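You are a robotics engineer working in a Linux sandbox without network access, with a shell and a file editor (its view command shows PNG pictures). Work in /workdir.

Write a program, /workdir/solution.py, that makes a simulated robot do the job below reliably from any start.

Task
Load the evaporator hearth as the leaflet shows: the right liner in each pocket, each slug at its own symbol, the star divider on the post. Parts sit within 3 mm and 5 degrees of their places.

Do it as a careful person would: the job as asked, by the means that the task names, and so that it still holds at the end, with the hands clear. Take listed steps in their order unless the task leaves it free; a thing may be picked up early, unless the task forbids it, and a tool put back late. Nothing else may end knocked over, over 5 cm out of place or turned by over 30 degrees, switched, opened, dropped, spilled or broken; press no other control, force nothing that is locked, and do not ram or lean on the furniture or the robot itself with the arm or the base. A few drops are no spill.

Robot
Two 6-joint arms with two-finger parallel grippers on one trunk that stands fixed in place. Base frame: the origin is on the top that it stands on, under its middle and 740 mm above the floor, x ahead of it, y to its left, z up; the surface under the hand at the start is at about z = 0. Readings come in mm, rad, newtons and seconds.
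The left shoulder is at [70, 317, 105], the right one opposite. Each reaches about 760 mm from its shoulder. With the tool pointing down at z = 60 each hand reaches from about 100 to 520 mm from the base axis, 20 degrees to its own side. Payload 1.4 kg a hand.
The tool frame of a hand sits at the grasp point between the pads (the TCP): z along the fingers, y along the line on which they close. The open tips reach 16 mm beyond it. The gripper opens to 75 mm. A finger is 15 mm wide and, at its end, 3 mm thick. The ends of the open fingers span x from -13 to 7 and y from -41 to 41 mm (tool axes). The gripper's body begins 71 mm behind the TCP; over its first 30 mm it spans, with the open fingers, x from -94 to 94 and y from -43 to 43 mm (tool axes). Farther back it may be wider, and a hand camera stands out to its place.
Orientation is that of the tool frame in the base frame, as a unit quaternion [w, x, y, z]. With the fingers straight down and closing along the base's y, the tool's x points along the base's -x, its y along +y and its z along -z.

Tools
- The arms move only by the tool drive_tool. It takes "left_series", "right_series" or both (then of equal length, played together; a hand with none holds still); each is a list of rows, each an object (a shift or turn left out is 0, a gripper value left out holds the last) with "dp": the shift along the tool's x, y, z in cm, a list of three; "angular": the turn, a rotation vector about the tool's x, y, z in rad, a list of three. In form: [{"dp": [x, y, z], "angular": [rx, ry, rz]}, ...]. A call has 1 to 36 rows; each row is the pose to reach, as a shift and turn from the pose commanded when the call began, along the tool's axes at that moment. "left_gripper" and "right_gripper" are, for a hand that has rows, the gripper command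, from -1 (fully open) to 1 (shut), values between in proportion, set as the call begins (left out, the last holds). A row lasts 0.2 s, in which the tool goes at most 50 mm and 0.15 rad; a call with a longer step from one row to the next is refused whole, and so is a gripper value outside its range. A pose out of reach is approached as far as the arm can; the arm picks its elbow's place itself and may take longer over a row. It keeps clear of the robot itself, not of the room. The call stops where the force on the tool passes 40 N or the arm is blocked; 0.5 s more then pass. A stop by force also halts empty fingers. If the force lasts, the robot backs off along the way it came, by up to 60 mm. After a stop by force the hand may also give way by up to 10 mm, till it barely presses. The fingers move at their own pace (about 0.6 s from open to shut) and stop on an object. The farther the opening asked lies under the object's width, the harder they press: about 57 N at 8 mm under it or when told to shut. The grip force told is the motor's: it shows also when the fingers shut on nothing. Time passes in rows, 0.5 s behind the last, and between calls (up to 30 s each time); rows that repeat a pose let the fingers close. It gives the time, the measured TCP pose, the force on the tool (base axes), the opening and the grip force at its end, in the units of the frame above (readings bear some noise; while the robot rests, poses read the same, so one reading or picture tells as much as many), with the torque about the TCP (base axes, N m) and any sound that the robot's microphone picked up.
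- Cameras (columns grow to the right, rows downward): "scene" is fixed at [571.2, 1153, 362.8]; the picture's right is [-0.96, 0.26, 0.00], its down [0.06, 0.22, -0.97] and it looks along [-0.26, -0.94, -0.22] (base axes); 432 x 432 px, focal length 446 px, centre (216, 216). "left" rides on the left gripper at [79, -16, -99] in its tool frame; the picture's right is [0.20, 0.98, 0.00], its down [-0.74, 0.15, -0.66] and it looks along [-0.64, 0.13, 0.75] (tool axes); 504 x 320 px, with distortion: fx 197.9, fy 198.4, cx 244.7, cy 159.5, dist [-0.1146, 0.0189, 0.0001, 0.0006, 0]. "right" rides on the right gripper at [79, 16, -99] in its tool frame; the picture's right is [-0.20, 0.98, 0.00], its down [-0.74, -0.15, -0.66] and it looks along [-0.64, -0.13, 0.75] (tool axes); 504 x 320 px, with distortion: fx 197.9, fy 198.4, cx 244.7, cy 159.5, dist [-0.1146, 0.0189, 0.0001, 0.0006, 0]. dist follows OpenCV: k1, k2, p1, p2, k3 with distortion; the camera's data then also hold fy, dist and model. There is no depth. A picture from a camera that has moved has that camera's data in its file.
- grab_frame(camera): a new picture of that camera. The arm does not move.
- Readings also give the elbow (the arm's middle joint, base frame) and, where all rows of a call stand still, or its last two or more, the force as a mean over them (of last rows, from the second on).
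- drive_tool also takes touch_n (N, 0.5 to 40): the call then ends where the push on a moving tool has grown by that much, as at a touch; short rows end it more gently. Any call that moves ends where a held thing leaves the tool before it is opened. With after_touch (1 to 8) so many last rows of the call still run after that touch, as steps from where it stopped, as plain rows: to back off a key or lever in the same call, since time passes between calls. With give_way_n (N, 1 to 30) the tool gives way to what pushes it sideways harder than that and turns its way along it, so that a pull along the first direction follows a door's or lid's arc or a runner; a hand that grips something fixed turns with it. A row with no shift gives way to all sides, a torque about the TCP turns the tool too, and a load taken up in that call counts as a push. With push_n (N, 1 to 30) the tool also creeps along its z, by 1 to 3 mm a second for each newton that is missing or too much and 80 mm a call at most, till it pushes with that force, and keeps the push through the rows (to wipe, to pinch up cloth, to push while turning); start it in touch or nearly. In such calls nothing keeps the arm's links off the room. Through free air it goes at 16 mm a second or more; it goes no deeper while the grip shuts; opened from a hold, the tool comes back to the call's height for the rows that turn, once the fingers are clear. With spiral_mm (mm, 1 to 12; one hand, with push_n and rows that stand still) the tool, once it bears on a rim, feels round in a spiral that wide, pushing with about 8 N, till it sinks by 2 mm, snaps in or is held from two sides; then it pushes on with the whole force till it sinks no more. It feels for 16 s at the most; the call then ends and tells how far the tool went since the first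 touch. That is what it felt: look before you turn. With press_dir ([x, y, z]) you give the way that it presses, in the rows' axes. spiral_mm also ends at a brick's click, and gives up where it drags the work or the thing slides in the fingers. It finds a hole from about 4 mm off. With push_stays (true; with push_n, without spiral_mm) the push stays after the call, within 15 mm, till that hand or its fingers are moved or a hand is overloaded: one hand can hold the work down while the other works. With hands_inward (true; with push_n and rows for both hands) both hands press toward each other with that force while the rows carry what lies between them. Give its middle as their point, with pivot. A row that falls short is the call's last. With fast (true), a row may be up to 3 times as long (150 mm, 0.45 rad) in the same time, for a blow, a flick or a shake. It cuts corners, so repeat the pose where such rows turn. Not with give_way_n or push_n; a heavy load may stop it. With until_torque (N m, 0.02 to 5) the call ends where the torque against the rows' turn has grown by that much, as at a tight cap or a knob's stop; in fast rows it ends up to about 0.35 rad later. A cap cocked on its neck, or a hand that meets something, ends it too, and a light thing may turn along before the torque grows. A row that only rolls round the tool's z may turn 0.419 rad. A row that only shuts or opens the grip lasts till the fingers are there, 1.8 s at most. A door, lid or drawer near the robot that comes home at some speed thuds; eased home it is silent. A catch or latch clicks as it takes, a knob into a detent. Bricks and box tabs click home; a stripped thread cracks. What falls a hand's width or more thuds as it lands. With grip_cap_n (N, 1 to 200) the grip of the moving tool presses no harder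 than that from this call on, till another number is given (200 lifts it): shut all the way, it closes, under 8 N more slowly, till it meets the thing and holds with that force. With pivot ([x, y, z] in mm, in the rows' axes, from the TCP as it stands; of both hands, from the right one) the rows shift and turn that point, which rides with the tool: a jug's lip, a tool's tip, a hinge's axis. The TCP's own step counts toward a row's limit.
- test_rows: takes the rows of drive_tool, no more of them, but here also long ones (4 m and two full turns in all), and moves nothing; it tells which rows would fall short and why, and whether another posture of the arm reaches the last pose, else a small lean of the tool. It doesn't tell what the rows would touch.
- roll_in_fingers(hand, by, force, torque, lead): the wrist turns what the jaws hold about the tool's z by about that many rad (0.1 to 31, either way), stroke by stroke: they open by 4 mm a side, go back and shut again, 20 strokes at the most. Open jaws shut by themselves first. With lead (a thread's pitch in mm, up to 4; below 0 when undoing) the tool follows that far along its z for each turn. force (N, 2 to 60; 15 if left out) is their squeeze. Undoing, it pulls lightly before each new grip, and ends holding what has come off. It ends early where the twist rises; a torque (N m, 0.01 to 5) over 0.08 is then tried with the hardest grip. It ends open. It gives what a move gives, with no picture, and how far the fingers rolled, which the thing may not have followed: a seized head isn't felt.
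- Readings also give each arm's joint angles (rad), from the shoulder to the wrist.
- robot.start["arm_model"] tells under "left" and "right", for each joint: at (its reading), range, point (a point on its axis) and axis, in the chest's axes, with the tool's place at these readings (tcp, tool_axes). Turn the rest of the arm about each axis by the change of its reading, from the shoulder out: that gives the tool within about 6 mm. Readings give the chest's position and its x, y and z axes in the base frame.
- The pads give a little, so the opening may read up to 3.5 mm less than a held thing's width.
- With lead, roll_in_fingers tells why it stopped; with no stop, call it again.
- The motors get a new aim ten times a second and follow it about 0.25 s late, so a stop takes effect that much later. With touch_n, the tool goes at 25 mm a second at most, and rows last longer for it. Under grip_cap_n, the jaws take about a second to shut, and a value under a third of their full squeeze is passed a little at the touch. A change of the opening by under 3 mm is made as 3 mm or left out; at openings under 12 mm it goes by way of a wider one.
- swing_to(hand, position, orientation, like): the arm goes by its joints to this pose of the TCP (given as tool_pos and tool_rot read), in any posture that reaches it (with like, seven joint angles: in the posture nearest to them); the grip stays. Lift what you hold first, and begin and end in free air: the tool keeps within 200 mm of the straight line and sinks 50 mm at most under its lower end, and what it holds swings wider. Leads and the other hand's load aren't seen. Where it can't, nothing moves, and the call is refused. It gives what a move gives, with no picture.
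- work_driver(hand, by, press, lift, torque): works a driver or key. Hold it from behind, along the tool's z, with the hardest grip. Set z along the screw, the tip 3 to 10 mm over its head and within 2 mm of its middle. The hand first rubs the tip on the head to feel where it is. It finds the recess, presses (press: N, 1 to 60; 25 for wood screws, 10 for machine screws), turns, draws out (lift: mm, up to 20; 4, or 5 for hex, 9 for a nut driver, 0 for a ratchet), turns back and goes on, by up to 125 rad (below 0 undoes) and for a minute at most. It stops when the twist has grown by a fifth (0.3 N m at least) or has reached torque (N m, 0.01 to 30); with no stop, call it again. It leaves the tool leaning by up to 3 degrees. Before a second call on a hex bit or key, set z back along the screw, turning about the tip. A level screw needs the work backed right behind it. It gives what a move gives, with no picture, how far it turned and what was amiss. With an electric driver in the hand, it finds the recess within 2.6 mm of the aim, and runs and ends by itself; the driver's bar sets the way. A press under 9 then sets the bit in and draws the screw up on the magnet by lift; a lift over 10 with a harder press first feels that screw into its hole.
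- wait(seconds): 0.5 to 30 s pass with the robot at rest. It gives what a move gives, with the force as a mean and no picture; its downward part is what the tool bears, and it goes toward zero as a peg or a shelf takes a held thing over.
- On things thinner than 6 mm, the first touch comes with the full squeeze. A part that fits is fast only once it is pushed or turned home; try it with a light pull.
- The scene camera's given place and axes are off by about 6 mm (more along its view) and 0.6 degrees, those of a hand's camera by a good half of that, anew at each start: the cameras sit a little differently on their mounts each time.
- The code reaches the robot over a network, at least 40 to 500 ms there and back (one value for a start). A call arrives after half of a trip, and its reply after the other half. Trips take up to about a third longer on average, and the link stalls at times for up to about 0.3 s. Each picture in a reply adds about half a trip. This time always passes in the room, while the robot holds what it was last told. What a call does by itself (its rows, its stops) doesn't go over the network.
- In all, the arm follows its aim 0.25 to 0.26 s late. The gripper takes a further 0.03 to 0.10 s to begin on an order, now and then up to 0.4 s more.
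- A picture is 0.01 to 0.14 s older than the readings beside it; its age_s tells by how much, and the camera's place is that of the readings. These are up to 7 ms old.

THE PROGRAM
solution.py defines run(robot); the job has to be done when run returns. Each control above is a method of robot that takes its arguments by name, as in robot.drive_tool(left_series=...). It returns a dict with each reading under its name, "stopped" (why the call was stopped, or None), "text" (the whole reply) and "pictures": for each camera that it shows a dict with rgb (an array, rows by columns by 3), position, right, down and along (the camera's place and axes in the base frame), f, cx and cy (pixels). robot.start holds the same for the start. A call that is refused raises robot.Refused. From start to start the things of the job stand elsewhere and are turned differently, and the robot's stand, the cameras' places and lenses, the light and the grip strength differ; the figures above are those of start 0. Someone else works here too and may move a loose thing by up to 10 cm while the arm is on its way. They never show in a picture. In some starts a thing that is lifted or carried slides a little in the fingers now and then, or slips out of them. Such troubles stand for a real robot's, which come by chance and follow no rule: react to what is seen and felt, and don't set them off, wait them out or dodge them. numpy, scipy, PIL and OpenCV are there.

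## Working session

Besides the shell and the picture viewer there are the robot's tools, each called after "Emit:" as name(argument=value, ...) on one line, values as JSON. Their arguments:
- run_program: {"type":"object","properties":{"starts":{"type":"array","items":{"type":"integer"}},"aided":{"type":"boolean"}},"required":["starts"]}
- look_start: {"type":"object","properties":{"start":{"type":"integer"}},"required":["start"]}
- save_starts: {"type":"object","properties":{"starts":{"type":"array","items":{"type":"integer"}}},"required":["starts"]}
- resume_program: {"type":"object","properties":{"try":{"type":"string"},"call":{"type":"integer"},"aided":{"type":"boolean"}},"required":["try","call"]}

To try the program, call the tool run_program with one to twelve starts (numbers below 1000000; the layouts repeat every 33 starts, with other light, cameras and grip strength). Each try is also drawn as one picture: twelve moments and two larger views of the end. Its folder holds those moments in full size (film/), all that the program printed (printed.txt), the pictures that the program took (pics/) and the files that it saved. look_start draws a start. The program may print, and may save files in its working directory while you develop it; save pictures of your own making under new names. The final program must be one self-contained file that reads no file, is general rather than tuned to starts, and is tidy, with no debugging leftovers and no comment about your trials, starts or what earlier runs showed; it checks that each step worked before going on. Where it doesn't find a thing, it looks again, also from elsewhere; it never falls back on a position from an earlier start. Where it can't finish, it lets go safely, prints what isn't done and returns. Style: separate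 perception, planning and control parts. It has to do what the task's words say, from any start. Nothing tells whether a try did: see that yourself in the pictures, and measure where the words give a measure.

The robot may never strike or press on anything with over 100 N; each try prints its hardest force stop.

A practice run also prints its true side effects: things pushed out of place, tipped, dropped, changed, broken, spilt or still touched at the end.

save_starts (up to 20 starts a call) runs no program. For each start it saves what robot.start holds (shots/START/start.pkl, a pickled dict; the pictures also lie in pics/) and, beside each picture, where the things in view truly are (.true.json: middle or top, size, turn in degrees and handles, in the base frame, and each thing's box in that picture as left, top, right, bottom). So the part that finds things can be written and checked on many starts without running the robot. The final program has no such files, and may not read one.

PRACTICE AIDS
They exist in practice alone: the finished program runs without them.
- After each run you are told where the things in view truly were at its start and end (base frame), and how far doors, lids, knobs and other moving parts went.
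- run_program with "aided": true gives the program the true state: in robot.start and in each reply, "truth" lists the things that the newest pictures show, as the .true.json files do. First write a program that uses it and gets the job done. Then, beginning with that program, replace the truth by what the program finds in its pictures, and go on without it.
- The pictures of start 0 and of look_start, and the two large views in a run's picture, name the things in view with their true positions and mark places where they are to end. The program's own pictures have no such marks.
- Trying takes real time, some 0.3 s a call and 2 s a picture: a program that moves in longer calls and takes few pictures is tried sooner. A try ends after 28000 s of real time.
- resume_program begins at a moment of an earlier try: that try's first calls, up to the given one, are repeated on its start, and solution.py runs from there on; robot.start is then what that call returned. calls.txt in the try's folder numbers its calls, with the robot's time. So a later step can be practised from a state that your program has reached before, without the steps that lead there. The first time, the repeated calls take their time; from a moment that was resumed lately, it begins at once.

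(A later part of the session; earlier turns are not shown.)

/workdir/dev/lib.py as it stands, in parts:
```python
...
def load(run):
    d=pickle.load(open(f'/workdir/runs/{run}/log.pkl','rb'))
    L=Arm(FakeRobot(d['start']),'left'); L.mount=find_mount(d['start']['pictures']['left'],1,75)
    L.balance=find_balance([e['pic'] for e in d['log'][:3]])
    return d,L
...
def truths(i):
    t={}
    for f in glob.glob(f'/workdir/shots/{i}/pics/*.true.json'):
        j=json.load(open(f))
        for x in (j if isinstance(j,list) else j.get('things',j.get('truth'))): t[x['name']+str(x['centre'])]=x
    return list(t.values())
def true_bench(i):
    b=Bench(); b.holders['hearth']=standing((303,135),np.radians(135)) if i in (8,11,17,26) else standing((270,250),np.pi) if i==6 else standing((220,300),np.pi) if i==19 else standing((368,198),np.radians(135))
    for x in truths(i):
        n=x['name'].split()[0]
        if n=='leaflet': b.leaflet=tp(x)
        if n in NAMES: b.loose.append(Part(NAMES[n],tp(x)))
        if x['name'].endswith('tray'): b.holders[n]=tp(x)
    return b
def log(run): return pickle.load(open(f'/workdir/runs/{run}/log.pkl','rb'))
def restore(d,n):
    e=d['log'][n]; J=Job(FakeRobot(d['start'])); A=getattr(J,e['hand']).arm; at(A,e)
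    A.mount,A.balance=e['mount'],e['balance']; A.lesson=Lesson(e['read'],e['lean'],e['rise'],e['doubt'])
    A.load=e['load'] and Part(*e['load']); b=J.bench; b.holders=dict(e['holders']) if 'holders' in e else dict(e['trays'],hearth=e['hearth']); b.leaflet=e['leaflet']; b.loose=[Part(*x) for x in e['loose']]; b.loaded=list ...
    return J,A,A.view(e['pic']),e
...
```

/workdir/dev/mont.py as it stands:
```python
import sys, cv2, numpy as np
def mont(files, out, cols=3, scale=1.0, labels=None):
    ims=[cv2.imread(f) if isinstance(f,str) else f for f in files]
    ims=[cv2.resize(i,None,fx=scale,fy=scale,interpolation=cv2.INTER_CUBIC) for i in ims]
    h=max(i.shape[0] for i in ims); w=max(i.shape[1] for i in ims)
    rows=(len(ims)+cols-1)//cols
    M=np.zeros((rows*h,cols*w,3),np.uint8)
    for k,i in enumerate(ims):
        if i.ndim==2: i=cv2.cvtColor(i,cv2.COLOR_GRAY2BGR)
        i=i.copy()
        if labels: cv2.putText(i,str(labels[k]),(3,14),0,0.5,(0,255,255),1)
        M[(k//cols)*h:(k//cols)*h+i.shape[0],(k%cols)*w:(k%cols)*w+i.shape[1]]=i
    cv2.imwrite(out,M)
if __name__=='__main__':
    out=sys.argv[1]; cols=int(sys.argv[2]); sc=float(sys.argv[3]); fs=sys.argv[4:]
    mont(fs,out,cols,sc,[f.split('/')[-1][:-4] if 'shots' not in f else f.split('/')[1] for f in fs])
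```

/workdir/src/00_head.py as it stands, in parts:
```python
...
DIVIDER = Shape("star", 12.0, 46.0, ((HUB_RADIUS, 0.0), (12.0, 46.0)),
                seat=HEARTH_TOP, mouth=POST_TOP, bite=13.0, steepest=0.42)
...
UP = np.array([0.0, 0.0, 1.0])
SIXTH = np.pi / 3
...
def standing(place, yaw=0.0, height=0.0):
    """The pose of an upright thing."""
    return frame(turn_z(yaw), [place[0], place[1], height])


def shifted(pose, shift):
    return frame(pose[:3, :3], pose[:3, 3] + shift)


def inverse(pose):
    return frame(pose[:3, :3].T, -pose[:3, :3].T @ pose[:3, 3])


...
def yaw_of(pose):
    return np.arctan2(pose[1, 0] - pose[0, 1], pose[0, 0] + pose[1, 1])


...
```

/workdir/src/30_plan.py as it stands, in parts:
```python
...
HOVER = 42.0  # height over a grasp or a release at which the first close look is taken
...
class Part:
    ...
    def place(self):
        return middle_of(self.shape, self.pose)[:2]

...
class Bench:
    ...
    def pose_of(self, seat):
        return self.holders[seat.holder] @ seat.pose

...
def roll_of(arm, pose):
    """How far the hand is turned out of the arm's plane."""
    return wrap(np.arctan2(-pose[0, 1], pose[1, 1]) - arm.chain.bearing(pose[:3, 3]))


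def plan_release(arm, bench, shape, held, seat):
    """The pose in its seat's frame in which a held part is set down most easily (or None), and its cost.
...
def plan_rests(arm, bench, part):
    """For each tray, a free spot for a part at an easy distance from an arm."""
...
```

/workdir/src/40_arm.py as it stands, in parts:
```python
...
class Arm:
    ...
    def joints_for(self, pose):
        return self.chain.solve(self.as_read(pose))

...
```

```bash
cd /workdir && cat src/60_job.py
```

```text
# ======================================================================================
# Control: handling
# ======================================================================================

GRIP_FORCE = 30.0
CORRIDOR = 1.6  # a part is lowered into its place only while it is this near to its axis


class Handler(Scout):
    """Picks parts up and sets them down with one arm, steered by its camera."""

    def pick(self, part, grasp):
        arm, bench, shape = self.arm, self.bench, part.shape

        def goal(height):
            return shifted(part.pose @ grasp, height * UP)

        def require(fine, complaint):
            if not fine:
                bench.forget(part)
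                raise Trouble(complaint)

        self.travel(goal(HOVER))
        arm.grip(plan_opening(bench, part), 1)
        require(self.locate(part, 20.0), f"the {part.kind} isn't where it was")
        if apart(arm.pose, goal(HOVER)) > 25 or stride(arm.pose, goal(HOVER)) > 100:
            raise Trouble(f"the {part.kind} stands otherwise than thought")
        arm.line(goal(shape.bite + 9), SLOW)
        require(self.locate(part, 6.0), f"the {part.kind} isn't where it was")
        arm.settle(goal(shape.bite + 9), 3.0)
        arm.line(goal(0.0), SLOW, 1)
        require(arm.pose[2, 3] < goal(6.5)[2, 3], f"the fingers don't get down round the {part.kind}")
        arm.settle(goal(0.0), 1.5)
        arm.grip(0.0, 6, grip_cap_n=GRIP_FORCE)
        require(arm.holds(shape), f"the fingers closed to {arm.opening:.0f} mm on the {part.kind}")
        if not self.locate(part, 6.0) or bench.on_hearth(part):
            part.pose = shifted(part.pose, -carry(inverse(arm.pose), middle_of(shape, part.pose))[1] * arm.pose[:3, 1])
        bench.loose.remove(part)
        arm.load = Part(part.kind, inverse(arm.pose) @ part.pose)
        arm.line(shifted(arm.pose, 30 * UP), 2 * SLOW, 0)

    def place(self, seat):
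        arm, bench, load = self.arm, self.bench, self.arm.load
        rest, _ = plan_release(arm, bench, load.shape, load.pose, seat)
        if rest is None:
            raise Trouble(f"the {load.kind} can't be set down as it is held")

        def goal(height):
            return shifted(bench.pose_of(seat) @ rest, height * UP) @ inverse(load.pose)

        self.travel(goal(HOVER))
        self.locate_seat(seat, 20.0)
        arm.line(goal(seat.depth + 8), SLOW)
        self.locate_seat(seat, 6.0)
        drop = 1.0
        if seat.holder == "hearth":
            self.thread(goal, seat.depth, 3.5)
            self.locate_seat(seat, 6.0)
            self.thread(goal, seat.depth, -3.0)
            tips = carry(goal(0.0), [[7, 0, 16], [-8, 0, 16]])[:, 2].min()
            drop += max(0.0, load.shape.mouth - tips)
        arm.line(goal(drop), CREEP if load.shape is DIVIDER else 2 * CREEP)
        P("    release", load.kind, ((arm.pose @ arm.load.pose) - bench.pose_of(seat))[:3, 3].round(1), round(drop, 1))
        if seat.holder == "hearth" and arm.pose[2, 3] > goal(drop + 4.5)[2, 3]:
            raise Trouble(f"the {load.kind} doesn't go down into its place")
        arm.load = None
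        arm.grip(2 * load.shape.radius + NARROW_GAPE)
        self.lift(arm.pose[2, 3] + 35)

    def thread(self, goal, mouth, until):
        """Lowers the held part in short steps, keeping it on its place's axis, to a height over that place's mouth.

        Where the part catches on the mouth, it is raised again, as it can't be steered while it rests there.
        """
        arm = self.arm
        heights = [np.inf] * 3
        for _ in range(20):
            miss = ((arm.pose - goal(mouth)) @ arm.load.pose)[:3, 3]
            aside, height = np.linalg.norm(miss[:2]), miss[2]
            P("    step", round(aside, 1), round(height, 1))
            if height < until and (aside < CORRIDOR or height < -3):
                return
            if heights[-3] - 1.0 < height < 3.0:
                heights, target = [np.inf] * 3, 5.0
            else:
                heights.append(height)
                target = height - (3.0 if aside < CORRIDOR else 0.5)
            arm.nudge(goal(mouth + (max(target, 2.0) if aside > 2 * CORRIDOR else target)))
        raise Trouble(f"the {arm.load.kind} doesn't enter its place")

    def lift(self, height):
        """Raises the hand, as straight as its reach allows, and goes on where it is stopped."""
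        arm = self.arm
        for inward in (0.0, 0.0, 0.0, 0.4, 0.4, 1.0, -0.5):
            if arm.pose[2, 3] < height - 8:
                way = np.r_[inward * unit(arm.chain.foot - arm.pose[:2, 3]), 1.0]
                with contextlib.suppress(Trouble):
                    arm.line(shifted(arm.pose, min(height - arm.pose[2, 3], 40) * way), SLOW)

    def back_off(self):
        """After a trouble: lets go of what isn't truly held and rises into free air."""
        arm = self.arm
        if arm.load and not arm.holds(arm.load.shape):
            self.bench.miss(arm.load.shape, arm.pose[:2, 3])
            arm.load = None
        if not arm.load:
            with contextlib.suppress(Trouble):
                arm.grip(arm.opening + NARROW_GAPE)
        self.lift(TRAVEL_HEIGHT)
        with contextlib.suppress(Trouble):
            arm.reset(arm.joints)

    def let_go(self):
        """Lowers what the hand holds onto whatever lies under it, and opens."""
        arm = self.arm
        body = carry(arm.pose @ arm.load.pose, body_of(arm.load.shape))
        floor = self.bench.floor_at(body.mean(0))
        with contextlib.suppress(Trouble):
            arm.line(shifted(arm.pose, ((POST_TOP if floor == HEARTH_TOP else floor) - body[:, 2].min()) * UP), SLOW)
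        arm.load = None
        self.back_off()


# ======================================================================================
# Control: the job
# ======================================================================================

ATTEMPTS, LOOKS = 12, 10  # for one step; for one search


class Job:
    """Works through the leaflet with the left arm; the right one fetches what stands too far from it."""

    def __init__(self, robot):
        self.bench = Bench()
        arms = Arm(robot, "left"), Arm(robot, "right")
        for arm, other in (arms, arms[::-1]):
            arm.neighbour = np.vstack(other.chain.balls(other.joints_for(parking_pose(other)), FULL_OPENING))
        self.left, self.right = (Handler(arm, self.bench) for arm in arms)
        self.active = self.right
        self.looks = 0  # taken in search of parts since the last step was done

    @contextlib.contextmanager
    def attempt(self):
        try:
            yield
        except Trouble as trouble:
            print(f"Trouble: {trouble}")
            self.active.back_off()

    def use(self, handler):
        """Only one arm is away from its parking place at a time."""
        if handler is not self.active:
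            self.active.park()
            self.active = handler
            handler.arm.reset(handler.arm.joints)
        if not handler.sweeps:
            handler.survey()
        return handler

    def nearer(self, place):
        left, right = (np.linalg.norm(place - handler.arm.chain.foot) for handler in (self.left, self.right))
        return self.right if left > max(620, right) else self.left

    def survey(self, handler):
        sweeps = handler.sweeps
        if self.use(handler).sweeps == sweeps:
            handler.survey()

    def look_for(self, shape):
        """Takes one more look for the parts of a shape, each time from elsewhere."""
        bench, count = self.bench, self.looks
        self.looks += 1
        tray = LINER.name if shape is LINER else SLUG.name
        if not bench.hints[shape] and (tray not in bench.holders or (shape is DIVIDER and count % 5 < 2)):
            self.survey(min(self.right, self.left, key=lambda handler: handler.sweeps))
            return
        place = bench.hints[shape].pop() if bench.hints[shape] else plan_lookout(bench, tray, count)
        handler = self.use(self.nearer(place))
        handler.scan(shape, place, (290, 230, 350)[count // 4 % 3], ASIDES[count % 3])
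        missing = bench.wanted(shape) - bench.stock(shape)
        if missing and bench.outside("hearth", place) < 0 and not bench.astray(shape):
            handler.inspect([next(step for step in bench.pending() if step[0] == kind) for kind in missing])

    def find(self, kind):
        """The part to handle next: the nearest of a kind, or first one that lies astray while the stock falls short."""
        bench, shape = self.bench, shape_of(kind)
        for _ in range(LOOKS):
            if bench.stock(shape) != bench.wanted(shape) and not bench.astray(shape):
                with self.attempt():
                    self.look_for(shape)
        astray = [part for part in bench.astray(shape) if bench.on_hearth(part) or bench.stock(shape) != bench.wanted(shape)]
        if astray:
            return astray[0]
        if not 0 < bench.stock(shape)[kind] <= bench.wanted(shape)[kind]:
            raise Trouble(f"the {kind} isn't found")
        return min((part for part in bench.loose if part.kind == kind),
                   key=lambda part: np.linalg.norm(part.place - self.left.arm.chain.foot))

    def relay(self, part):
        """Stands a part on a free spot in a tray, where the left hand gets a good grasp of it."""
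        bench = self.bench
        seats = [seat for seat in plan_rests(self.left.arm, bench, part)
                 if apart(bench.pose_of(seat), part.pose) > 30 or not upright(part.pose)]
        handlers = [self.left] if bench.on_hearth(part) else [self.left, self.right]
        options = [(np.linalg.norm(part.place - handler.arm.chain.foot) / 100 + apart(bench.pose_of(seat), part.pose) / 200, (handler, seat))
                   for handler, seat in itertools.product(handlers, seats)]
        choice, _ = cheapest(options, lambda option: plan_grasp(option[0].arm, bench, part, option[1])[1])
        handler, seat = choice or (self.left, None)
        if handler is self.right:
            self.use(handler).fix(handler.look_at(bench.pose_of(seat)[:3, 3], 290), seat.holder, 45.0)
            handler.scan(part.shape, part.place, 260, 0.0)
            part = min(bench.loose, key=lambda other: apart(other.pose, part.pose), default=part)
        grasp = plan_grasp(handler.arm, bench, part, seat)[0] if choice and part in bench.loose else None
        if grasp is None:
            bench.loose = [other for other in bench.loose if other is not part]
            raise Trouble(f"neither hand can take the {part.kind}")
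        self.use(handler).pick(part, grasp)
        self.put_aside()

    def put_aside(self):
        bench, arm, load = self.bench, self.active.arm, self.active.arm.load

        def cost(seat):
            rest, effort = plan_release(arm, bench, load.shape, load.pose, seat)
            free = rest is not None and plan_path(arm, bench, shifted(bench.pose_of(seat) @ rest, HOVER * UP) @ inverse(load.pose))
            return effort if free else np.inf

        seats = plan_rests(self.left.arm, bench, load)
        seat, _ = cheapest([((seat.holder != load.shape.name) + apart(bench.pose_of(seat), arm.pose) / 200, seat) for seat in seats], cost)
        if seat is None:
            raise Trouble(f"there is no room to put the {load.kind} down")
        bench.miss(load.shape, bench.pose_of(seat)[:2, 3])
        self.active.place(seat)

    def work_on(self, step):
        """Does a step of the leaflet, or what has to be done before it."""
        bench, left, seat, shape = self.bench, self.left, final_seat(*step), shape_of(step[0])
        if bench.hearth is None:
            self.survey(left)
        if self.active.arm.load:
            self.put_aside()
        part = self.find(step[0])
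        grasp = None if part in bench.astray(shape) else plan_grasp(left.arm, bench, part, seat)[0]
        if grasp is None:
            self.relay(part)
            return
        self.use(left).pick(part, grasp)
        left.place(seat)
        bench.loaded.append(step)
        left.inspect([step] if bench.wanted(shape) or shape is DIVIDER else bench.on_top())
        if step not in bench.loaded:
            bench.miss(shape, bench.pose_of(seat)[:2, 3])
            raise Trouble(f"the {part.kind} doesn't sit in its place")
        self.looks = 0
        bench.hints[shape].clear()
        bench.upset.discard(shape)

    def run(self):
        bench, tries = self.bench, Counter()
        with self.attempt():
            self.active.arm.reset(self.active.arm.joints)
        while bench.pending() and tries[bench.pending()[0]] < ATTEMPTS:
            step = bench.pending()[0]
            tries[step] += 1
            with self.attempt():
                self.work_on(step)
        if self.active.arm.load:
            with self.attempt():
                self.put_aside()
        if self.active.arm.load:
            self.active.let_go()
        for _ in range(2):
            with self.attempt():
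                self.active.park()
        undone = ", ".join(f"{kind} at {place}" for kind, place in bench.pending())
        print(f"Not done: {undone}." if undone else "The hearth is loaded.")


def run(robot):
    Job(robot).run()
```

```bash
cd /workdir && cat dev/lib.py dev/trace.py dev/e7.py dev/o.sh dev/s.py dev/v.py dev/ed.py; ls runs | tail -12
```

```text
import glob,pickle,json,sys,time
exec(''.join(open(f).read() for f in sorted(glob.glob('/workdir/src/*.py'))))
np.set_printoptions(precision=2,suppress=True,linewidth=200)
sys.path.insert(0,'/workdir/dev')
from mont import mont
class FakeRobot:
    class Refused(Exception): pass
    def __init__(s,start): s.start=start
def start(i): return pickle.load(open(f'/workdir/shots/{i}/start.pkl','rb'))
def truth(i):
    t={}
    for f in glob.glob(f'/workdir/shots/{i}/pics/*.true.json'):
        j=json.load(open(f))
        for x in (j if isinstance(j,list) else j.get('things',j.get('truth'))): t[x['name']]=x
    return t
def load(run):
    d=pickle.load(open(f'/workdir/runs/{run}/log.pkl','rb'))
    L=Arm(FakeRobot(d['start']),'left'); L.mount=find_mount(d['start']['pictures']['left'],1,75)
    L.balance=find_balance([e['pic'] for e in d['log'][:3]])
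    return d,L
def at(arm,e):
    q=np.roll(Rotation.from_matrix(e['read'][:3,:3]).as_quat(),1)
    arm.reply=dict(arm.reply); arm.reply.update({f'{arm.hand}_tool_pos':e['read'][:3,3],f'{arm.hand}_tool_rot':q,f'{arm.hand}_opening':e['opening'],'stopped':None,'text':''})
    if 'joints' in e: arm.reply[f'{arm.hand}_joint angles']=np.insert(e['joints'],2,0)
def img(v): return np.ascontiguousarray((np.clip(v,0,1)*255).astype(np.uint8)[...,::-1])
def sheet(ims,out,cols):
    h=max(i.shape[0] for i in ims); w=max(i.shape[1] for i in ims); rows=(len(ims)+cols-1)//cols
    S=np.zeros((rows*h,cols*w,3),np.uint8)
    for k,i in enumerate(ims):
        if i.ndim==2: i=np.dstack([i]*3)
        S[k//cols*h:k//cols*h+i.shape[0],k%cols*w:k%cols*w+i.shape[1]]=i
    cv2.imwrite(out,S)
def text(im,s,xy=(2,11),c=(0,255,255)): cv2.putText(im,str(s),(int(xy[0]),int(xy[1])),0,.38,c,1,cv2.LINE_AA); return im
RUNS=[p.split('/')[-2] for p in sorted(glob.glob('/workdir/runs/009*/log.pkl')+glob.glob('/workdir/runs/010*/log.pkl'))]
def draw(v,outs,k=1,im=None,c=(0,255,0)):
    if im is None: im=cv2.resize(img(v.rgb),None,fx=k,fy=k,interpolation=cv2.INTER_CUBIC)
    for p in (v.pixels(outs[:,:3])+.5)*k-.5: cv2.circle(im,tuple(np.round(p*16).astype(int).tolist()),8,c,-1,cv2.LINE_AA,4)
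    return im
def calib(r):
    d,L=load(r); res=[]
    for e in d['log'][:3]:
        at(L,e); v=L.view(e['pic']); res.append(spot_hearth(v,(300,200),420))
    k=int(np.argmax([s for s,p in res])); H=res[k][1]; e=d['log'][k]; at(L,e); v=L.view(e['pic'])
    H=fix_hearth(L,v,H,reaches=COARSE_TO_FINE)
    T={}
    for e in [d['start']]+d['log'][:5]+[e for e in d['log'] if e['tag']=='slug']:
        for x in e['truth']: T.setdefault(x['name']+str(x['centre']) if 'liner' in x['name'][3:] else x['name'],x)
    return d,L,H,T
def tp(x): return standing(x['centre'],np.radians(x['yaw']),x['foot_top_z'][0])
NAMES={'gold':'Au','titanium':'Ti','germanium':'Ge','aluminium':'Al','copper':'Cu','silica':'SiO2','graphite':'graphite','alumina':'alumina','molybdenum':'molybdenum','star':'divider'}
def truths(i):
    t={}
    for f in glob.glob(f'/workdir/shots/{i}/pics/*.true.json'):
        j=json.load(open(f))
        for x in (j if isinstance(j,list) else j.get('things',j.get('truth'))): t[x['name']+str(x['centre'])]=x
    return list(t.values())
def true_bench(i):
    b=Bench(); b.holders['hearth']=standing((303,135),np.radians(135)) if i in (8,11,17,26) else standing((270,250),np.pi) if i==6 else standing((220,300),np.pi) if i==19 else standing((368,198),np.radians(135))
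    for x in truths(i):
        n=x['name'].split()[0]
        if n=='leaflet': b.leaflet=tp(x)
        if n in NAMES: b.loose.append(Part(NAMES[n],tp(x)))
        if x['name'].endswith('tray'): b.holders[n]=tp(x)
    return b
def log(run): return pickle.load(open(f'/workdir/runs/{run}/log.pkl','rb'))
def restore(d,n):
    e=d['log'][n]; J=Job(FakeRobot(d['start'])); A=getattr(J,e['hand']).arm; at(A,e)
    A.mount,A.balance=e['mount'],e['balance']; A.lesson=Lesson(e['read'],e['lean'],e['rise'],e['doubt'])
    A.load=e['load'] and Part(*e['load']); b=J.bench; b.holders=dict(e['holders']) if 'holders' in e else dict(e['trays'],hearth=e['hearth']); b.leaflet=e['leaflet']; b.loose=[Part(*x) for x in e['loose']]; b.loaded=list(e['loaded'])
    return J,A,A.view(e['pic']),e
def tpart(e,kind,near):
    c=[x for x in e['truth'] if NAMES.get(x['name'].split()[0])==kind]
    return min(c,key=lambda x:np.linalg.norm(np.array(x['centre'])-near)) if c else None
_s=open('/workdir/src/30_plan.py').read(); exec(_s[_s.index('def crowding'):_s.index('def cheapest')].replace('def crowding','def terms').replace('max(0.0, *(1 - gap / comfortable for gap, comfortable in gaps))','{k:round(float(1 - gap / comfortable),2) for k,(gap, comfortable) in enumerate(gaps) if gap<comfortable}'))
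P=lambda *a:None


# ---- dev tracing
import pickle as _pk, time as _tm, traceback as _tb
_run = run
def run(robot):
    np.set_printoptions(precision=1, suppress=True, linewidth=220)
    out = open('out.txt', 'w'); LOG = []; G = globals(); cur = {}
    def P(*a): print(*a, file=out, flush=True)
    G['P'] = P
    def flush():
        if 'im' in cur: cv2.imwrite(f"v{cur['n']:03d}.jpg", cur.pop('im')[:480], [1, 88])
    _view = Arm.view
    def view(self, picture=None, read=None):
        if picture is not None: return _view(self, picture, read)
        flush(); r = self.robot.grab_frame(camera=self.hand); p = r['pictures'][self.hand]; v = _view(self, p)
        tag = '/'.join(f.name for f in _tb.extract_stack()[-3:-1]); b = cur['job'].bench
        LOG.append(dict(tag=tag, hand=self.hand, pic=p, read=self.read_pose, opening=self.opening, truth=r.get('truth'), lean=self.lesson.lean, rise=self.lesson.rise, joints=self.joints, doubt=self.doubt,
                        mount=self.mount, balance=self.balance, load=self.load and (self.load.kind, self.load.pose), holders=dict(b.holders), leaflet=b.leaflet,
                        loose=[(q.kind, q.pose) for q in b.loose], loaded=list(b.loaded)))
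        cur.update(v=v, n=len(LOG) - 1, im=cv2.resize(np.ascontiguousarray(np.asarray(p['rgb'])[..., ::-1]), None, fx=2, fy=2, interpolation=cv2.INTER_CUBIC))
        cv2.putText(cur['im'], f"{cur['n']} {tag}", (150, 20), 0, .6, (0, 255, 255), 1, cv2.LINE_AA)
        P(f"v{cur['n']} t{self.reply['time']:.0f} {tag}", self.pose[:3, 3], f"tilt {np.degrees(np.arctan2(-self.pose[2,0],-self.pose[2,2])):.0f} roll {np.degrees(roll_of(self,self.pose)):.0f} open {self.opening:.1f} F", self.reading('force'))
        return v
    Arm.view = view
    _fit = View.fit
    def fit(self, outline, *a, **k):
        f = _fit(self, outline, *a, **k); cur['fit'] = f
        if self is cur.get('v') and 'im' in cur and f.quality > .3 and (len(a) < 3 or a[2][-1] < 2):
            for p in (self.pixels(moved(f.motion, outline)[:, :3]) + .5) * 2 - .5: cv2.circle(cur['im'], tuple(np.round(np.clip(p, -9999, 9999) * 16).astype(int).tolist()), 8, (0, 255, 0), -1, cv2.LINE_AA, 4)
        return f
    View.fit = fit
    def wrap_(name, show):
        f = G[name]
        def g(*a, **k):
            t = _tm.process_time(); r = f(*a, **k); s = show(r, *a); t = _tm.process_time() - t
            if s or t > 2: P('   ', name, s, f'[{t:.1f}s]' if t > 1 else '')
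            return r
        G[name] = g
    def d6(m): return np.r_[m[:3, 3], np.degrees(turn_vector(m[:3, :3]))]
    wrap_('level', lambda r, arm, v, p, *a: f"q{G['level'].fit.quality:.2f} s{G['level'].fit.seen:.2f} " + ('None' if r is None else f"d{r[:2,3]-p[:2,3]} lean{np.degrees(arm.lesson.lean[:2])} rise {arm.lesson.rise:.1f}"))
    wrap_('fix_held', lambda r, v, sh, tool, p, *a: f"q{fix_held.s[0]:.2f}/{fix_held.s[1]:.2f}/{fix_held.s[2]:.2f} " + ('None' if r is None else '' if r is p else f"top{carry(inverse(tool)@r,sh.height*UP)} was{carry(inverse(tool)@p,sh.height*UP)} rot{np.degrees(tool[:3,:3].T@turn_vector(r[:3,:3]@p[:3,:3].T))}"))
    wrap_('plan_grasp', lambda r, *a: '' if r[0] is not None else 'None'); wrap_('plan_path', lambda r, *a: '' if r is not None else 'None')
    _call = Arm.call
    def call(self, control, **k):
        try: _call(self, control, **k)
        finally:
            reply = self.reply
            if reply['stopped'] or 'short' in reply['text'] or reply.get('sound'): P('   !!', reply['time'], self.pose[:3, 3], self.opening, [l for l in reply['text'].splitlines() if not l.startswith(('left_', 'right_', 'chest', 'time'))])
    Arm.call = call
    MOVES = []; _follow = Arm.follow
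    def follow(self, waypoints, pace, rest=3, **k):
        a = (self.joints, self.aim); _follow(self, waypoints, pace, rest, **k)
        MOVES.append(dict(hand=self.hand, start=a[0], aim0=a[1], want=waypoints[-1], aim=self.aim, got=self.joints, pace=pace, rest=rest, way=np.array(waypoints), n=len(LOG)))
    Arm.follow = follow
    _init = Job.__init__
    def init(self, robot): _init(self, robot); cur['job'] = self
    Job.__init__ = init
    _ti = Trouble.__init__
    def ti(self, *a): _ti(self, *a); P('   TROUBLE', *a)
    Trouble.__init__ = ti
    try: _run(robot)
    except Exception: _tb.print_exc(limit=-3); P(_tb.format_exc())
    flush(); _pk.dump(dict(start=dict(robot.start), log=LOG, moves=MOVES), open('log.pkl', 'wb'))


# ---- dev: own faults, to practise the recovery
_place = Handler.place; _cnt = Counter()
def _faulty(self, seat):
    arm, b, load = self.arm, self.bench, self.arm.load
    rng = np.random.default_rng(int(arm.reply['time'] * 100))
    k = len(b.loaded); _cnt[k] += 1
    if seat.holder != "hearth" or load.shape is DIVIDER or _cnt[k] > 1 or rng.random() > RATE: return _place(self, seat)
    rest, _ = plan_release(arm, b, load.shape, load.pose, seat)
    goal = lambda h: shifted(b.pose_of(seat) @ rest, h * UP) @ inverse(load.pose)
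    if rng.random() < COCK:
        self.travel(goal(HOVER)); self.locate_seat(seat, 20.); arm.line(goal(seat.depth + 8), SLOW); self.locate_seat(seat, 6.)
        off = np.r_[rng.uniform(7, 14) * direction(rng.uniform(0, 6.3)), 0]; P('   !! FAULT cock', load.kind, off)
        arm.settle(shifted(goal(seat.depth + 2), off), 1.0)
        arm.load = None; arm.grip(2 * load.shape.radius + 10); self.lift(arm.pose[2, 3] + 35)
    else:
        path = plan_path(arm, b, goal(HOVER)); n = rng.integers(1, len(path))
        arm.follow(path[:n], FAST, 0); P('   !! FAULT drop', load.kind, arm.pose[:3, 3])
        arm.send(list(np.linspace(arm.aim, path[min(n + 1, len(path) - 1)], 5)[1:]), left_gripper=-0.4); arm.grip(0.)
        raise Trouble("dropped")
Handler.place = _faulty
RATE, COCK = .3, .3
#!/bin/bash
# compact log: dev/o.sh run from to
awk -v a=$2 -v b=$3 '/^v[0-9]/{n=substr($1,2)+0; if(n>=a&&n<=b)printf "\n"} n>=a&&n<=b{printf "%s |",$0}' /workdir/runs/$1/out.txt | sed -E 's/ +/ /g; s/\[ /[/g; s/locate_target/lt/; s/lean\[[^]]*\]//g' | cut -c1-${4:-330}; echo
# dev/s.py RUNPREFIX : summary of odd lines
import sys,glob,re
for f in sorted(glob.glob(f'/workdir/runs/{sys.argv[1]}*/out.txt')):
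    v='';out=[]
    for l in open(f):
        if re.match(r'v\d',l): v=l.split()[0]
        m=re.match(r'\s+level q([\d.]+)',l)
        if 'TROUBLE' in l or 'ODD' in l or '!!' in l or 'Error' in l or (m and float(m[1])<.55) or re.search(r'\[\d\d+\.\ds\]',l) or (' was[' in l and float(re.search(r'/([\d.]+)',l)[1])>float(re.search(r'q([\d.]+)',l)[1])+.05): out.append(v+' '+re.sub(' +',' ',l.strip())[:200])
    print(f.split('/')[-2],v,*out[:int(sys.argv[2]) if len(sys.argv)>2 else 6],sep='\n   ' if out else ' ')
import sys,cv2,numpy as np
# dev/v.py run n n n ... [full]
run=sys.argv[1]; full='full' in sys.argv; ims=[]
for a in sys.argv[2:]:
    if a=='full': continue
    if '_' in a: run=a; continue
    im=cv2.imread(f'/workdir/runs/{run}/v{int(a):03d}.jpg')
    im=cv2.resize(im,(504,240),interpolation=cv2.INTER_AREA) if full else im[60:400,230:734].copy()
    cv2.putText(im,run[-3:]+' '+a,(4,14),0,.5,(0,255,255),1,cv2.LINE_AA); ims.append(im)
c=min(3,len(ims))
while len(ims)%c: ims.append(ims[0]*0)
cv2.imwrite('/workdir/view/a.png',np.vstack([np.hstack(ims[i:i+c]) for i in range(0,len(ims),c)]))
def edit(path,*pairs):
    s=open(path).read()
    for a,b in pairs:
        assert s.count(a)==1,(path,s.count(a),a)
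        s=s.replace(a,b)
    open(path,'w').write(s)
def between(path,a,b,new):
    s=open(path).read(); i=s.index(a); j=s.index(b,i+1) if b else len(s)
    open(path,'w').write(s[:i]+new+s[j:])
022_start133
022_start134
022_start135
022_start136
022_start137
022_start139
023_start135
023_start136
023_start139
023_start142
023_start145
023_start146
```

```bash
cd /workdir && ls runs/023_142* | head; grep -n "Trouble\|star \|stock" runs/023_142*/printed.txt | cut -c1-220 | tail -40
```

```text
ls: cannot access 'runs/023_142*': No such file or directory
grep: runs/023_142*/printed.txt: No such file or directory
```

```bash
cd /workdir && grep -n "divider\|star " runs/023_start142/out.txt | cut -c1-200 | head; tail -60 runs/023_start142/out.txt | cut -c1-200 | uniq | head -60
```

```text
4:    star [(0.35, 334, 18), (0.35, 110, 458), (0.5, 270, -228), (0.66, 268, -213)]
439:   TROUBLE there is no room to put the divider down
440:   TROUBLE there is no room to put the divider down
441:   TROUBLE there is no room to put the divider down
442:   TROUBLE there is no room to put the divider down
443:   TROUBLE there is no room to put the divider down
444:   TROUBLE there is no room to put the divider down
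445:   TROUBLE there is no room to put the divider down
446:   TROUBLE there is no room to put the divider down
447:   TROUBLE there is no room to put the divider down
v100 t776 pick/locate [179.1 122.8  53.1] tilt 6 roll -0 open 50.4 F [-1.6 -0.1  2.5]
    level q0.82 s0.62 d[0.1 0.1] lean[-2.2  1.4] rise -2.3 
    cup [0.67] [ 0.1 -0.2] 0.0
v101 t783 pick/locate [179.1 123.4  34.2] tilt 5 roll 0 open 29.4 F [-0.6  0.2  2.7]
    level q0.83 s0.62 d[0.3 0. ] lean[-2.2  1.4] rise -2.2 
    cup [0.44] [-0.3 -0. ] 0.0
v102 t790 place/locate_seat [382.9 251.  114.5] tilt 6 roll -4 open 29.4 F [-6.5  0.  -2.8]
    fix_held q0.55/0.55/0.56  
    level q0.75 s0.67 d[-1.2 -0.7] lean[-2.4  0.7] rise 0.7 
v103 t794 place/locate_seat [382.  248.4 101.8] tilt 5 roll -4 open 29.4 F [ 6.4 -2.5  1.8]
    fix_held q0.62/0.62/0.62  
    level q0.74 s0.67 d[-0.4 -1.7] lean[-2.3  0.7] rise 0.1 
    step 1.1 6.9
    step 1.2 4.7
    step 1.8 2.3
    step 0.1 1.1
v104 t800 place/locate_seat [381.3 247.5  95.4] tilt 5 roll -4 open 29.4 F [-1.2 -0.9  1.2]
    fix_held q0.69/0.69/0.69  
    level q0.75 s0.70 d[0.1 1.3] lean[-2.4  0.7] rise 0.6 
    step 1.3 1.6
    step 0.7 -1.4
    step 1.0 -3.5
    release SiO2 [0.3 0.5 6.4] 6.3
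v105 t813 work_on/inspect [381.4 248.8 116.7] tilt 6 roll -4 open 40.3 F [ 0.2  0.6 -3.6]
    level q0.75 s0.77 d[ 0.1 -0.2] lean[-2.5  0.8] rise 0.2 
    seating Ge [0.76]
    seating Ti [0.88]
    seating Au [0.83]
    seating Al [0.75]
    seating Cu [0.31]
    seating SiO2 [0.92]
v106 t819 inspect/look_at [390.1 180.6 128.2] tilt -0 roll -33 open 75.0 F [-5.5  3.5 -3. ]
    level q0.80 s0.76 d[ 3.2 -1.6] lean[-2.   1.2] rise -0.4 
    seating Cu [0.31, 0.69]
v107 t826 scan/look_at [ 235.8 -131.2  173.5] tilt 28 roll -0 open 75.0 F [-0.5  4.3 -1.6]
    level q0.63 s1.00 d[-7.   8.7] lean[-3.   1.1] rise -8.4 
    plan_grasp None [2.0s]
v108 t866 relay/look_at [180.2  87.5 175.8] tilt 17 roll 4 open 75.0 F [-2.3 -7.6 -5.6]
    level q0.79 s0.83 d[-7.2  9.8] lean[1.4 0.6] rise -4.3 
v109 t873 scan/look_at [ 267.  -245.4  171. ] tilt 12 roll 8 open 75.0 F [1.9 3.  3.2]
    level q0.87 s0.95 d[3.7 1.2] lean[ 1.4 -0.1] rise 0.2 
v110 t880 pick/locate [ 272.9 -214.4   88.9] tilt 23 roll -0 open 44.0 F [ 0.5 -2.1  1.8]
    level q0.87 s0.97 d[-0.1 -0.7] lean[ 0.9 -0. ] rise 0.8 
v111 t884 pick/locate [ 274.9 -212.8   70.1] tilt 23 roll -0 open 44.0 F [-0.6 -0.1  2.9]
    level q0.88 s0.98 d[ 0.4 -0.6] lean[ 0.8 -0.1] rise 0.6 
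v112 t890 pick/locate [ 274.3 -213.3   47. ] tilt 23 roll -0 open 23.5 F [-0.3  0.7  1.8]
    level q0.86 s0.97 d[ 0.  -0.3] lean[ 0.7 -0.1] rise 0.3 
   TROUBLE there is no room to put the divider down
```

```bash
cd /workdir && cat > dev/q.py <<'E'
exec(open('/workdir/dev/lib.py').read())
d=log('023_start142'); J,A,v,e=restore(d,112); b=J.bench
print(A.hand, {k:(h[:2,3],np.degrees(yaw_of(h))) for k,h in b.holders.items()}, [(p.kind,p.place) for p in b.loose])
part=[p for p in b.loose if p.kind=='divider'][0]
print('rests',[(s.holder,b.pose_of(s)[:2,3]) for s in plan_rests(J.left.arm,b,part)])
b.loose.remove(part); A.load=Part('divider',inverse(A.pose)@part.pose)
for s in plan_rests(J.left.arm,b,A.load):
    rest,eff=plan_release(A,b,DIVIDER,A.load.pose,s); print(s.holder,b.pose_of(s)[:2,3],eff)
    for yaw in range(6):
        tool=b.pose_of(s)@standing((0,0),yaw*SIXTH)@inverse(A.load.pose)
        for h in (0,HOVER):
            j=A.joints_for(shifted(tool,h*UP))
            print('  ',yaw,h,round(np.degrees(roll_of(A,tool))),None if j is None else terms(A,b,j,34))
E
python3 dev/q.py
```

```text
right {'liner': (array([480.97, 470.47]), np.float64(45.44561470195171)), 'slug': (array([155.06, 156.07]), np.float64(35.762532870948895)), 'hearth': (array([371.1 , 196.96]), np.float64(131.71435889585726))} [('divider', array([ 280.17, -210.66]))]
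rests [('liner', array([480.97, 470.47])), ('slug', array([155.06, 156.07]))]
liner [480.97 470.47] inf
   0 0 -7 None
   0 42.0 -7 None
   1 0 54 None
   1 42.0 54 None
   2 0 114 None
   2 42.0 114 None
   3 0 173 None
   3 42.0 173 None
   4 0 -127 None
   4 42.0 -127 None
   5 0 -67 None
   5 42.0 -67 None
slug [155.06 156.07] inf
   0 0 -34 {5: 1.06}
   0 42.0 -34 {5: 0.75}
   1 0 27 {5: 1.06}
   1 42.0 27 {5: 0.75}
   2 0 88 {5: 1.06}
   2 42.0 88 None
   3 0 147 None
   3 42.0 147 None
   4 0 -154 None
   4 42.0 -154 None
   5 0 -94 {0: 0.08, 5: 1.06}
   5 42.0 -94 None
```

```bash
cd /workdir && python3 dev/v.py 023_start142 108 109 full && cat > dev/q.py <<'E'
exec(open('/workdir/dev/lib.py').read())
names=Counter()
for i in range(33):
    for x in truths(i): names[x['name']]+=1
print(names)
for i in (0,6,8,10,11,12,17,18,21,26,30):
    b=true_bench(i); print(i,{k:(*h[:2,3].astype(int).tolist(),int(np.degrees(yaw_of(h)))) for k,h in b.holders.items()},[p.place.astype(int).tolist() for p in b.loose if p.kind=='divider'], None if b.leaflet is None else b.leaflet[:2,3])
E
python3 dev/q.py
```

```text
Counter({'graphite liner': 99, 'molybdenum liner': 66, 'gold slug': 33, 'titanium slug': 33, 'alumina liner': 33, 'aluminium slug': 33, 'copper slug': 33, 'silica slug': 33, 'star divider': 33, 'leaflet': 33, 'germanium slug': 31, 'slug tray': 30, 'liner tray': 30, 'glove box': 1})
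0 {'hearth': (368, 198, 135), 'slug': (159, 108, -106), 'liner': (547, 374, -169)} [[272, -202]] [623.  19.]
6 {'hearth': (270, 250, 180), 'liner': (228, 475, -80), 'slug': (144, 31, -100)} [[385, -154]] [542. 243.]
8 {'hearth': (303, 135, 135), 'liner': (530, 292, -133), 'slug': (161, -75, -144)} [[306, -243]] [570. -57.]
10 {'hearth': (368, 198, 135), 'liner': (480, 469, -132)} [[277, -210]] [529.  30.]
11 {'hearth': (303, 135, 135), 'liner': (445, 308, -158), 'slug': (185, -73, -139)} [[283, -279]] [538. -32.]
12 {'hearth': (368, 198, 135), 'liner': (499, 352, -136), 'slug': (199, 29, -126)} [[374, -223]] [557.  58.]
17 {'hearth': (303, 135, 135), 'liner': (502, 313, -135), 'slug': (183, -80, -146)} [[276, -254]] [556. -51.]
18 {'hearth': (368, 198, 135), 'liner': (475, 423, -103), 'slug': (204, 58, -130)} [[277, -236]] [546. -17.]
21 {'hearth': (368, 198, 135), 'liner': (504, 404, -147), 'slug': (223, 23, -119)} [[314, -219]] [577.  32.]
26 {'hearth': (303, 135, 135), 'liner': (473, 325, -133), 'slug': (204, -48, -133)} [[343, -293]] [536. -32.]
30 {'hearth': (368, 198, 135), 'slug': (243, 12, -136), 'liner': (575, 379, -159)} [[309, -188]] [617.  30.]
```

View /workdir/view/a.png

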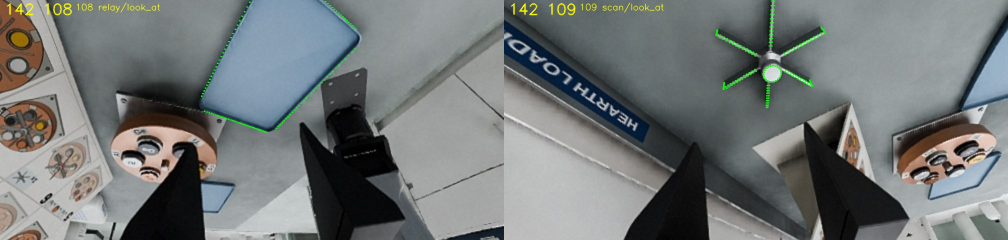

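```bash
cd /workdir && python3 dev/s.py 023_start136 16 | cut -c1-260; python3 dev/s.py 023_start145 40 | cut -c1-260
```

```text
023_start136
   v146
   v65 !! FAULT cock Au [ 6.7 -2.4 0. ]
   v69 !! FAULT drop Al [341.7 119.3 117.4]
   v69 TROUBLE dropped
   v70 stock [('SiO2', 174, 64), ('Cu', 231, 130)] ODD
   v76 TROUBLE the fingers closed to 0 mm on the Al
   v77 stock [('SiO2', 174, 64), ('Cu', 231, 130)] ODD
   v83 TROUBLE the fingers closed to 0 mm on the Al
   v84 stock [('SiO2', 174, 64), ('Cu', 231, 130)] ODD
   v90 TROUBLE the fingers closed to 0 mm on the Al
   v91 stock [('SiO2', 174, 64), ('Cu', 231, 130), ('slug', 366, 296)] ODD
   v97 TROUBLE the fingers closed to 0 mm on the Al
   v98 stock [('SiO2', 174, 64), ('Cu', 231, 130)] ODD
   v104 TROUBLE the fingers closed to 0 mm on the Al
   v105 stock [('SiO2', 174, 64), ('Cu', 231, 130)] ODD
   v111 TROUBLE the fingers closed to 0 mm on the Al
   v112 stock [('SiO2', 174, 64), ('Cu', 231, 130)] ODD
023_start145
   v76
   v55 !! FAULT drop Ti [313.5 185.3 117.9]
   v55 TROUBLE dropped
   v56 stock [('SiO2', 220, 55), ('Cu', 230, 141), ('Al', 125, 71), ('Au', 163, 22), ('slug', 354, 295), ('slug', 259, 189, 'FALLEN')] ODD
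   v58 TROUBLE the slug isn't where it was
   v59 stock [('Al', 126, 71), ('Cu', 224, 147), ('Au', 165, 22), ('SiO2', 214, 60), ('slug', 335, -51), ('slug', 320, -107, 'FALLEN'), ('slug', 261, -117, 'FALLEN'), ('slug', 257, 200, 'FALLEN'), ('slug', 3
   v59 TROUBLE neither hand can take the slug
   v59 TROUBLE neither hand can take the slug
   v59 TROUBLE neither hand can take the slug
   v61 TROUBLE the fingers closed to 0 mm on the slug
   v62 stock [('Al', 129, 67), ('Au', 167, 17), ('Cu', 227, 142), ('SiO2', 216, 55), ('slug', 325, -85, 'FALLEN'), ('SiO2', 231, 180), ('slug', 265, 197, 'FALLEN'), ('slug', 104, 79, 'FALLEN')] ODD
   v62 TROUBLE neither hand can take the slug
   v62 TROUBLE neither hand can take the slug
   v66 fix_held q0.15/0.29/0.36 top[-2. 11. 9.9] was[-5.5 10.8 6.1] rot[ 0. -0. 0.]
   v68 stock [('SiO2', 217, 60), ('Au', 168, 23), ('Cu', 229, 146), ('Al', 132, 75), ('slug', 259, 91, 'FALLEN'), ('slug', 393, 298, 'FALLEN')] ODD
   v73 TROUBLE neither hand can take the slug
   v74 stock [('SiO2', 218, 57), ('Cu', 228, 144), ('Au', 169, 19), ('Al', 264, 99), ('slug', 308, 259, 'FALLEN')] ODD
   v76 TROUBLE the fingers closed to 0 mm on the slug
```

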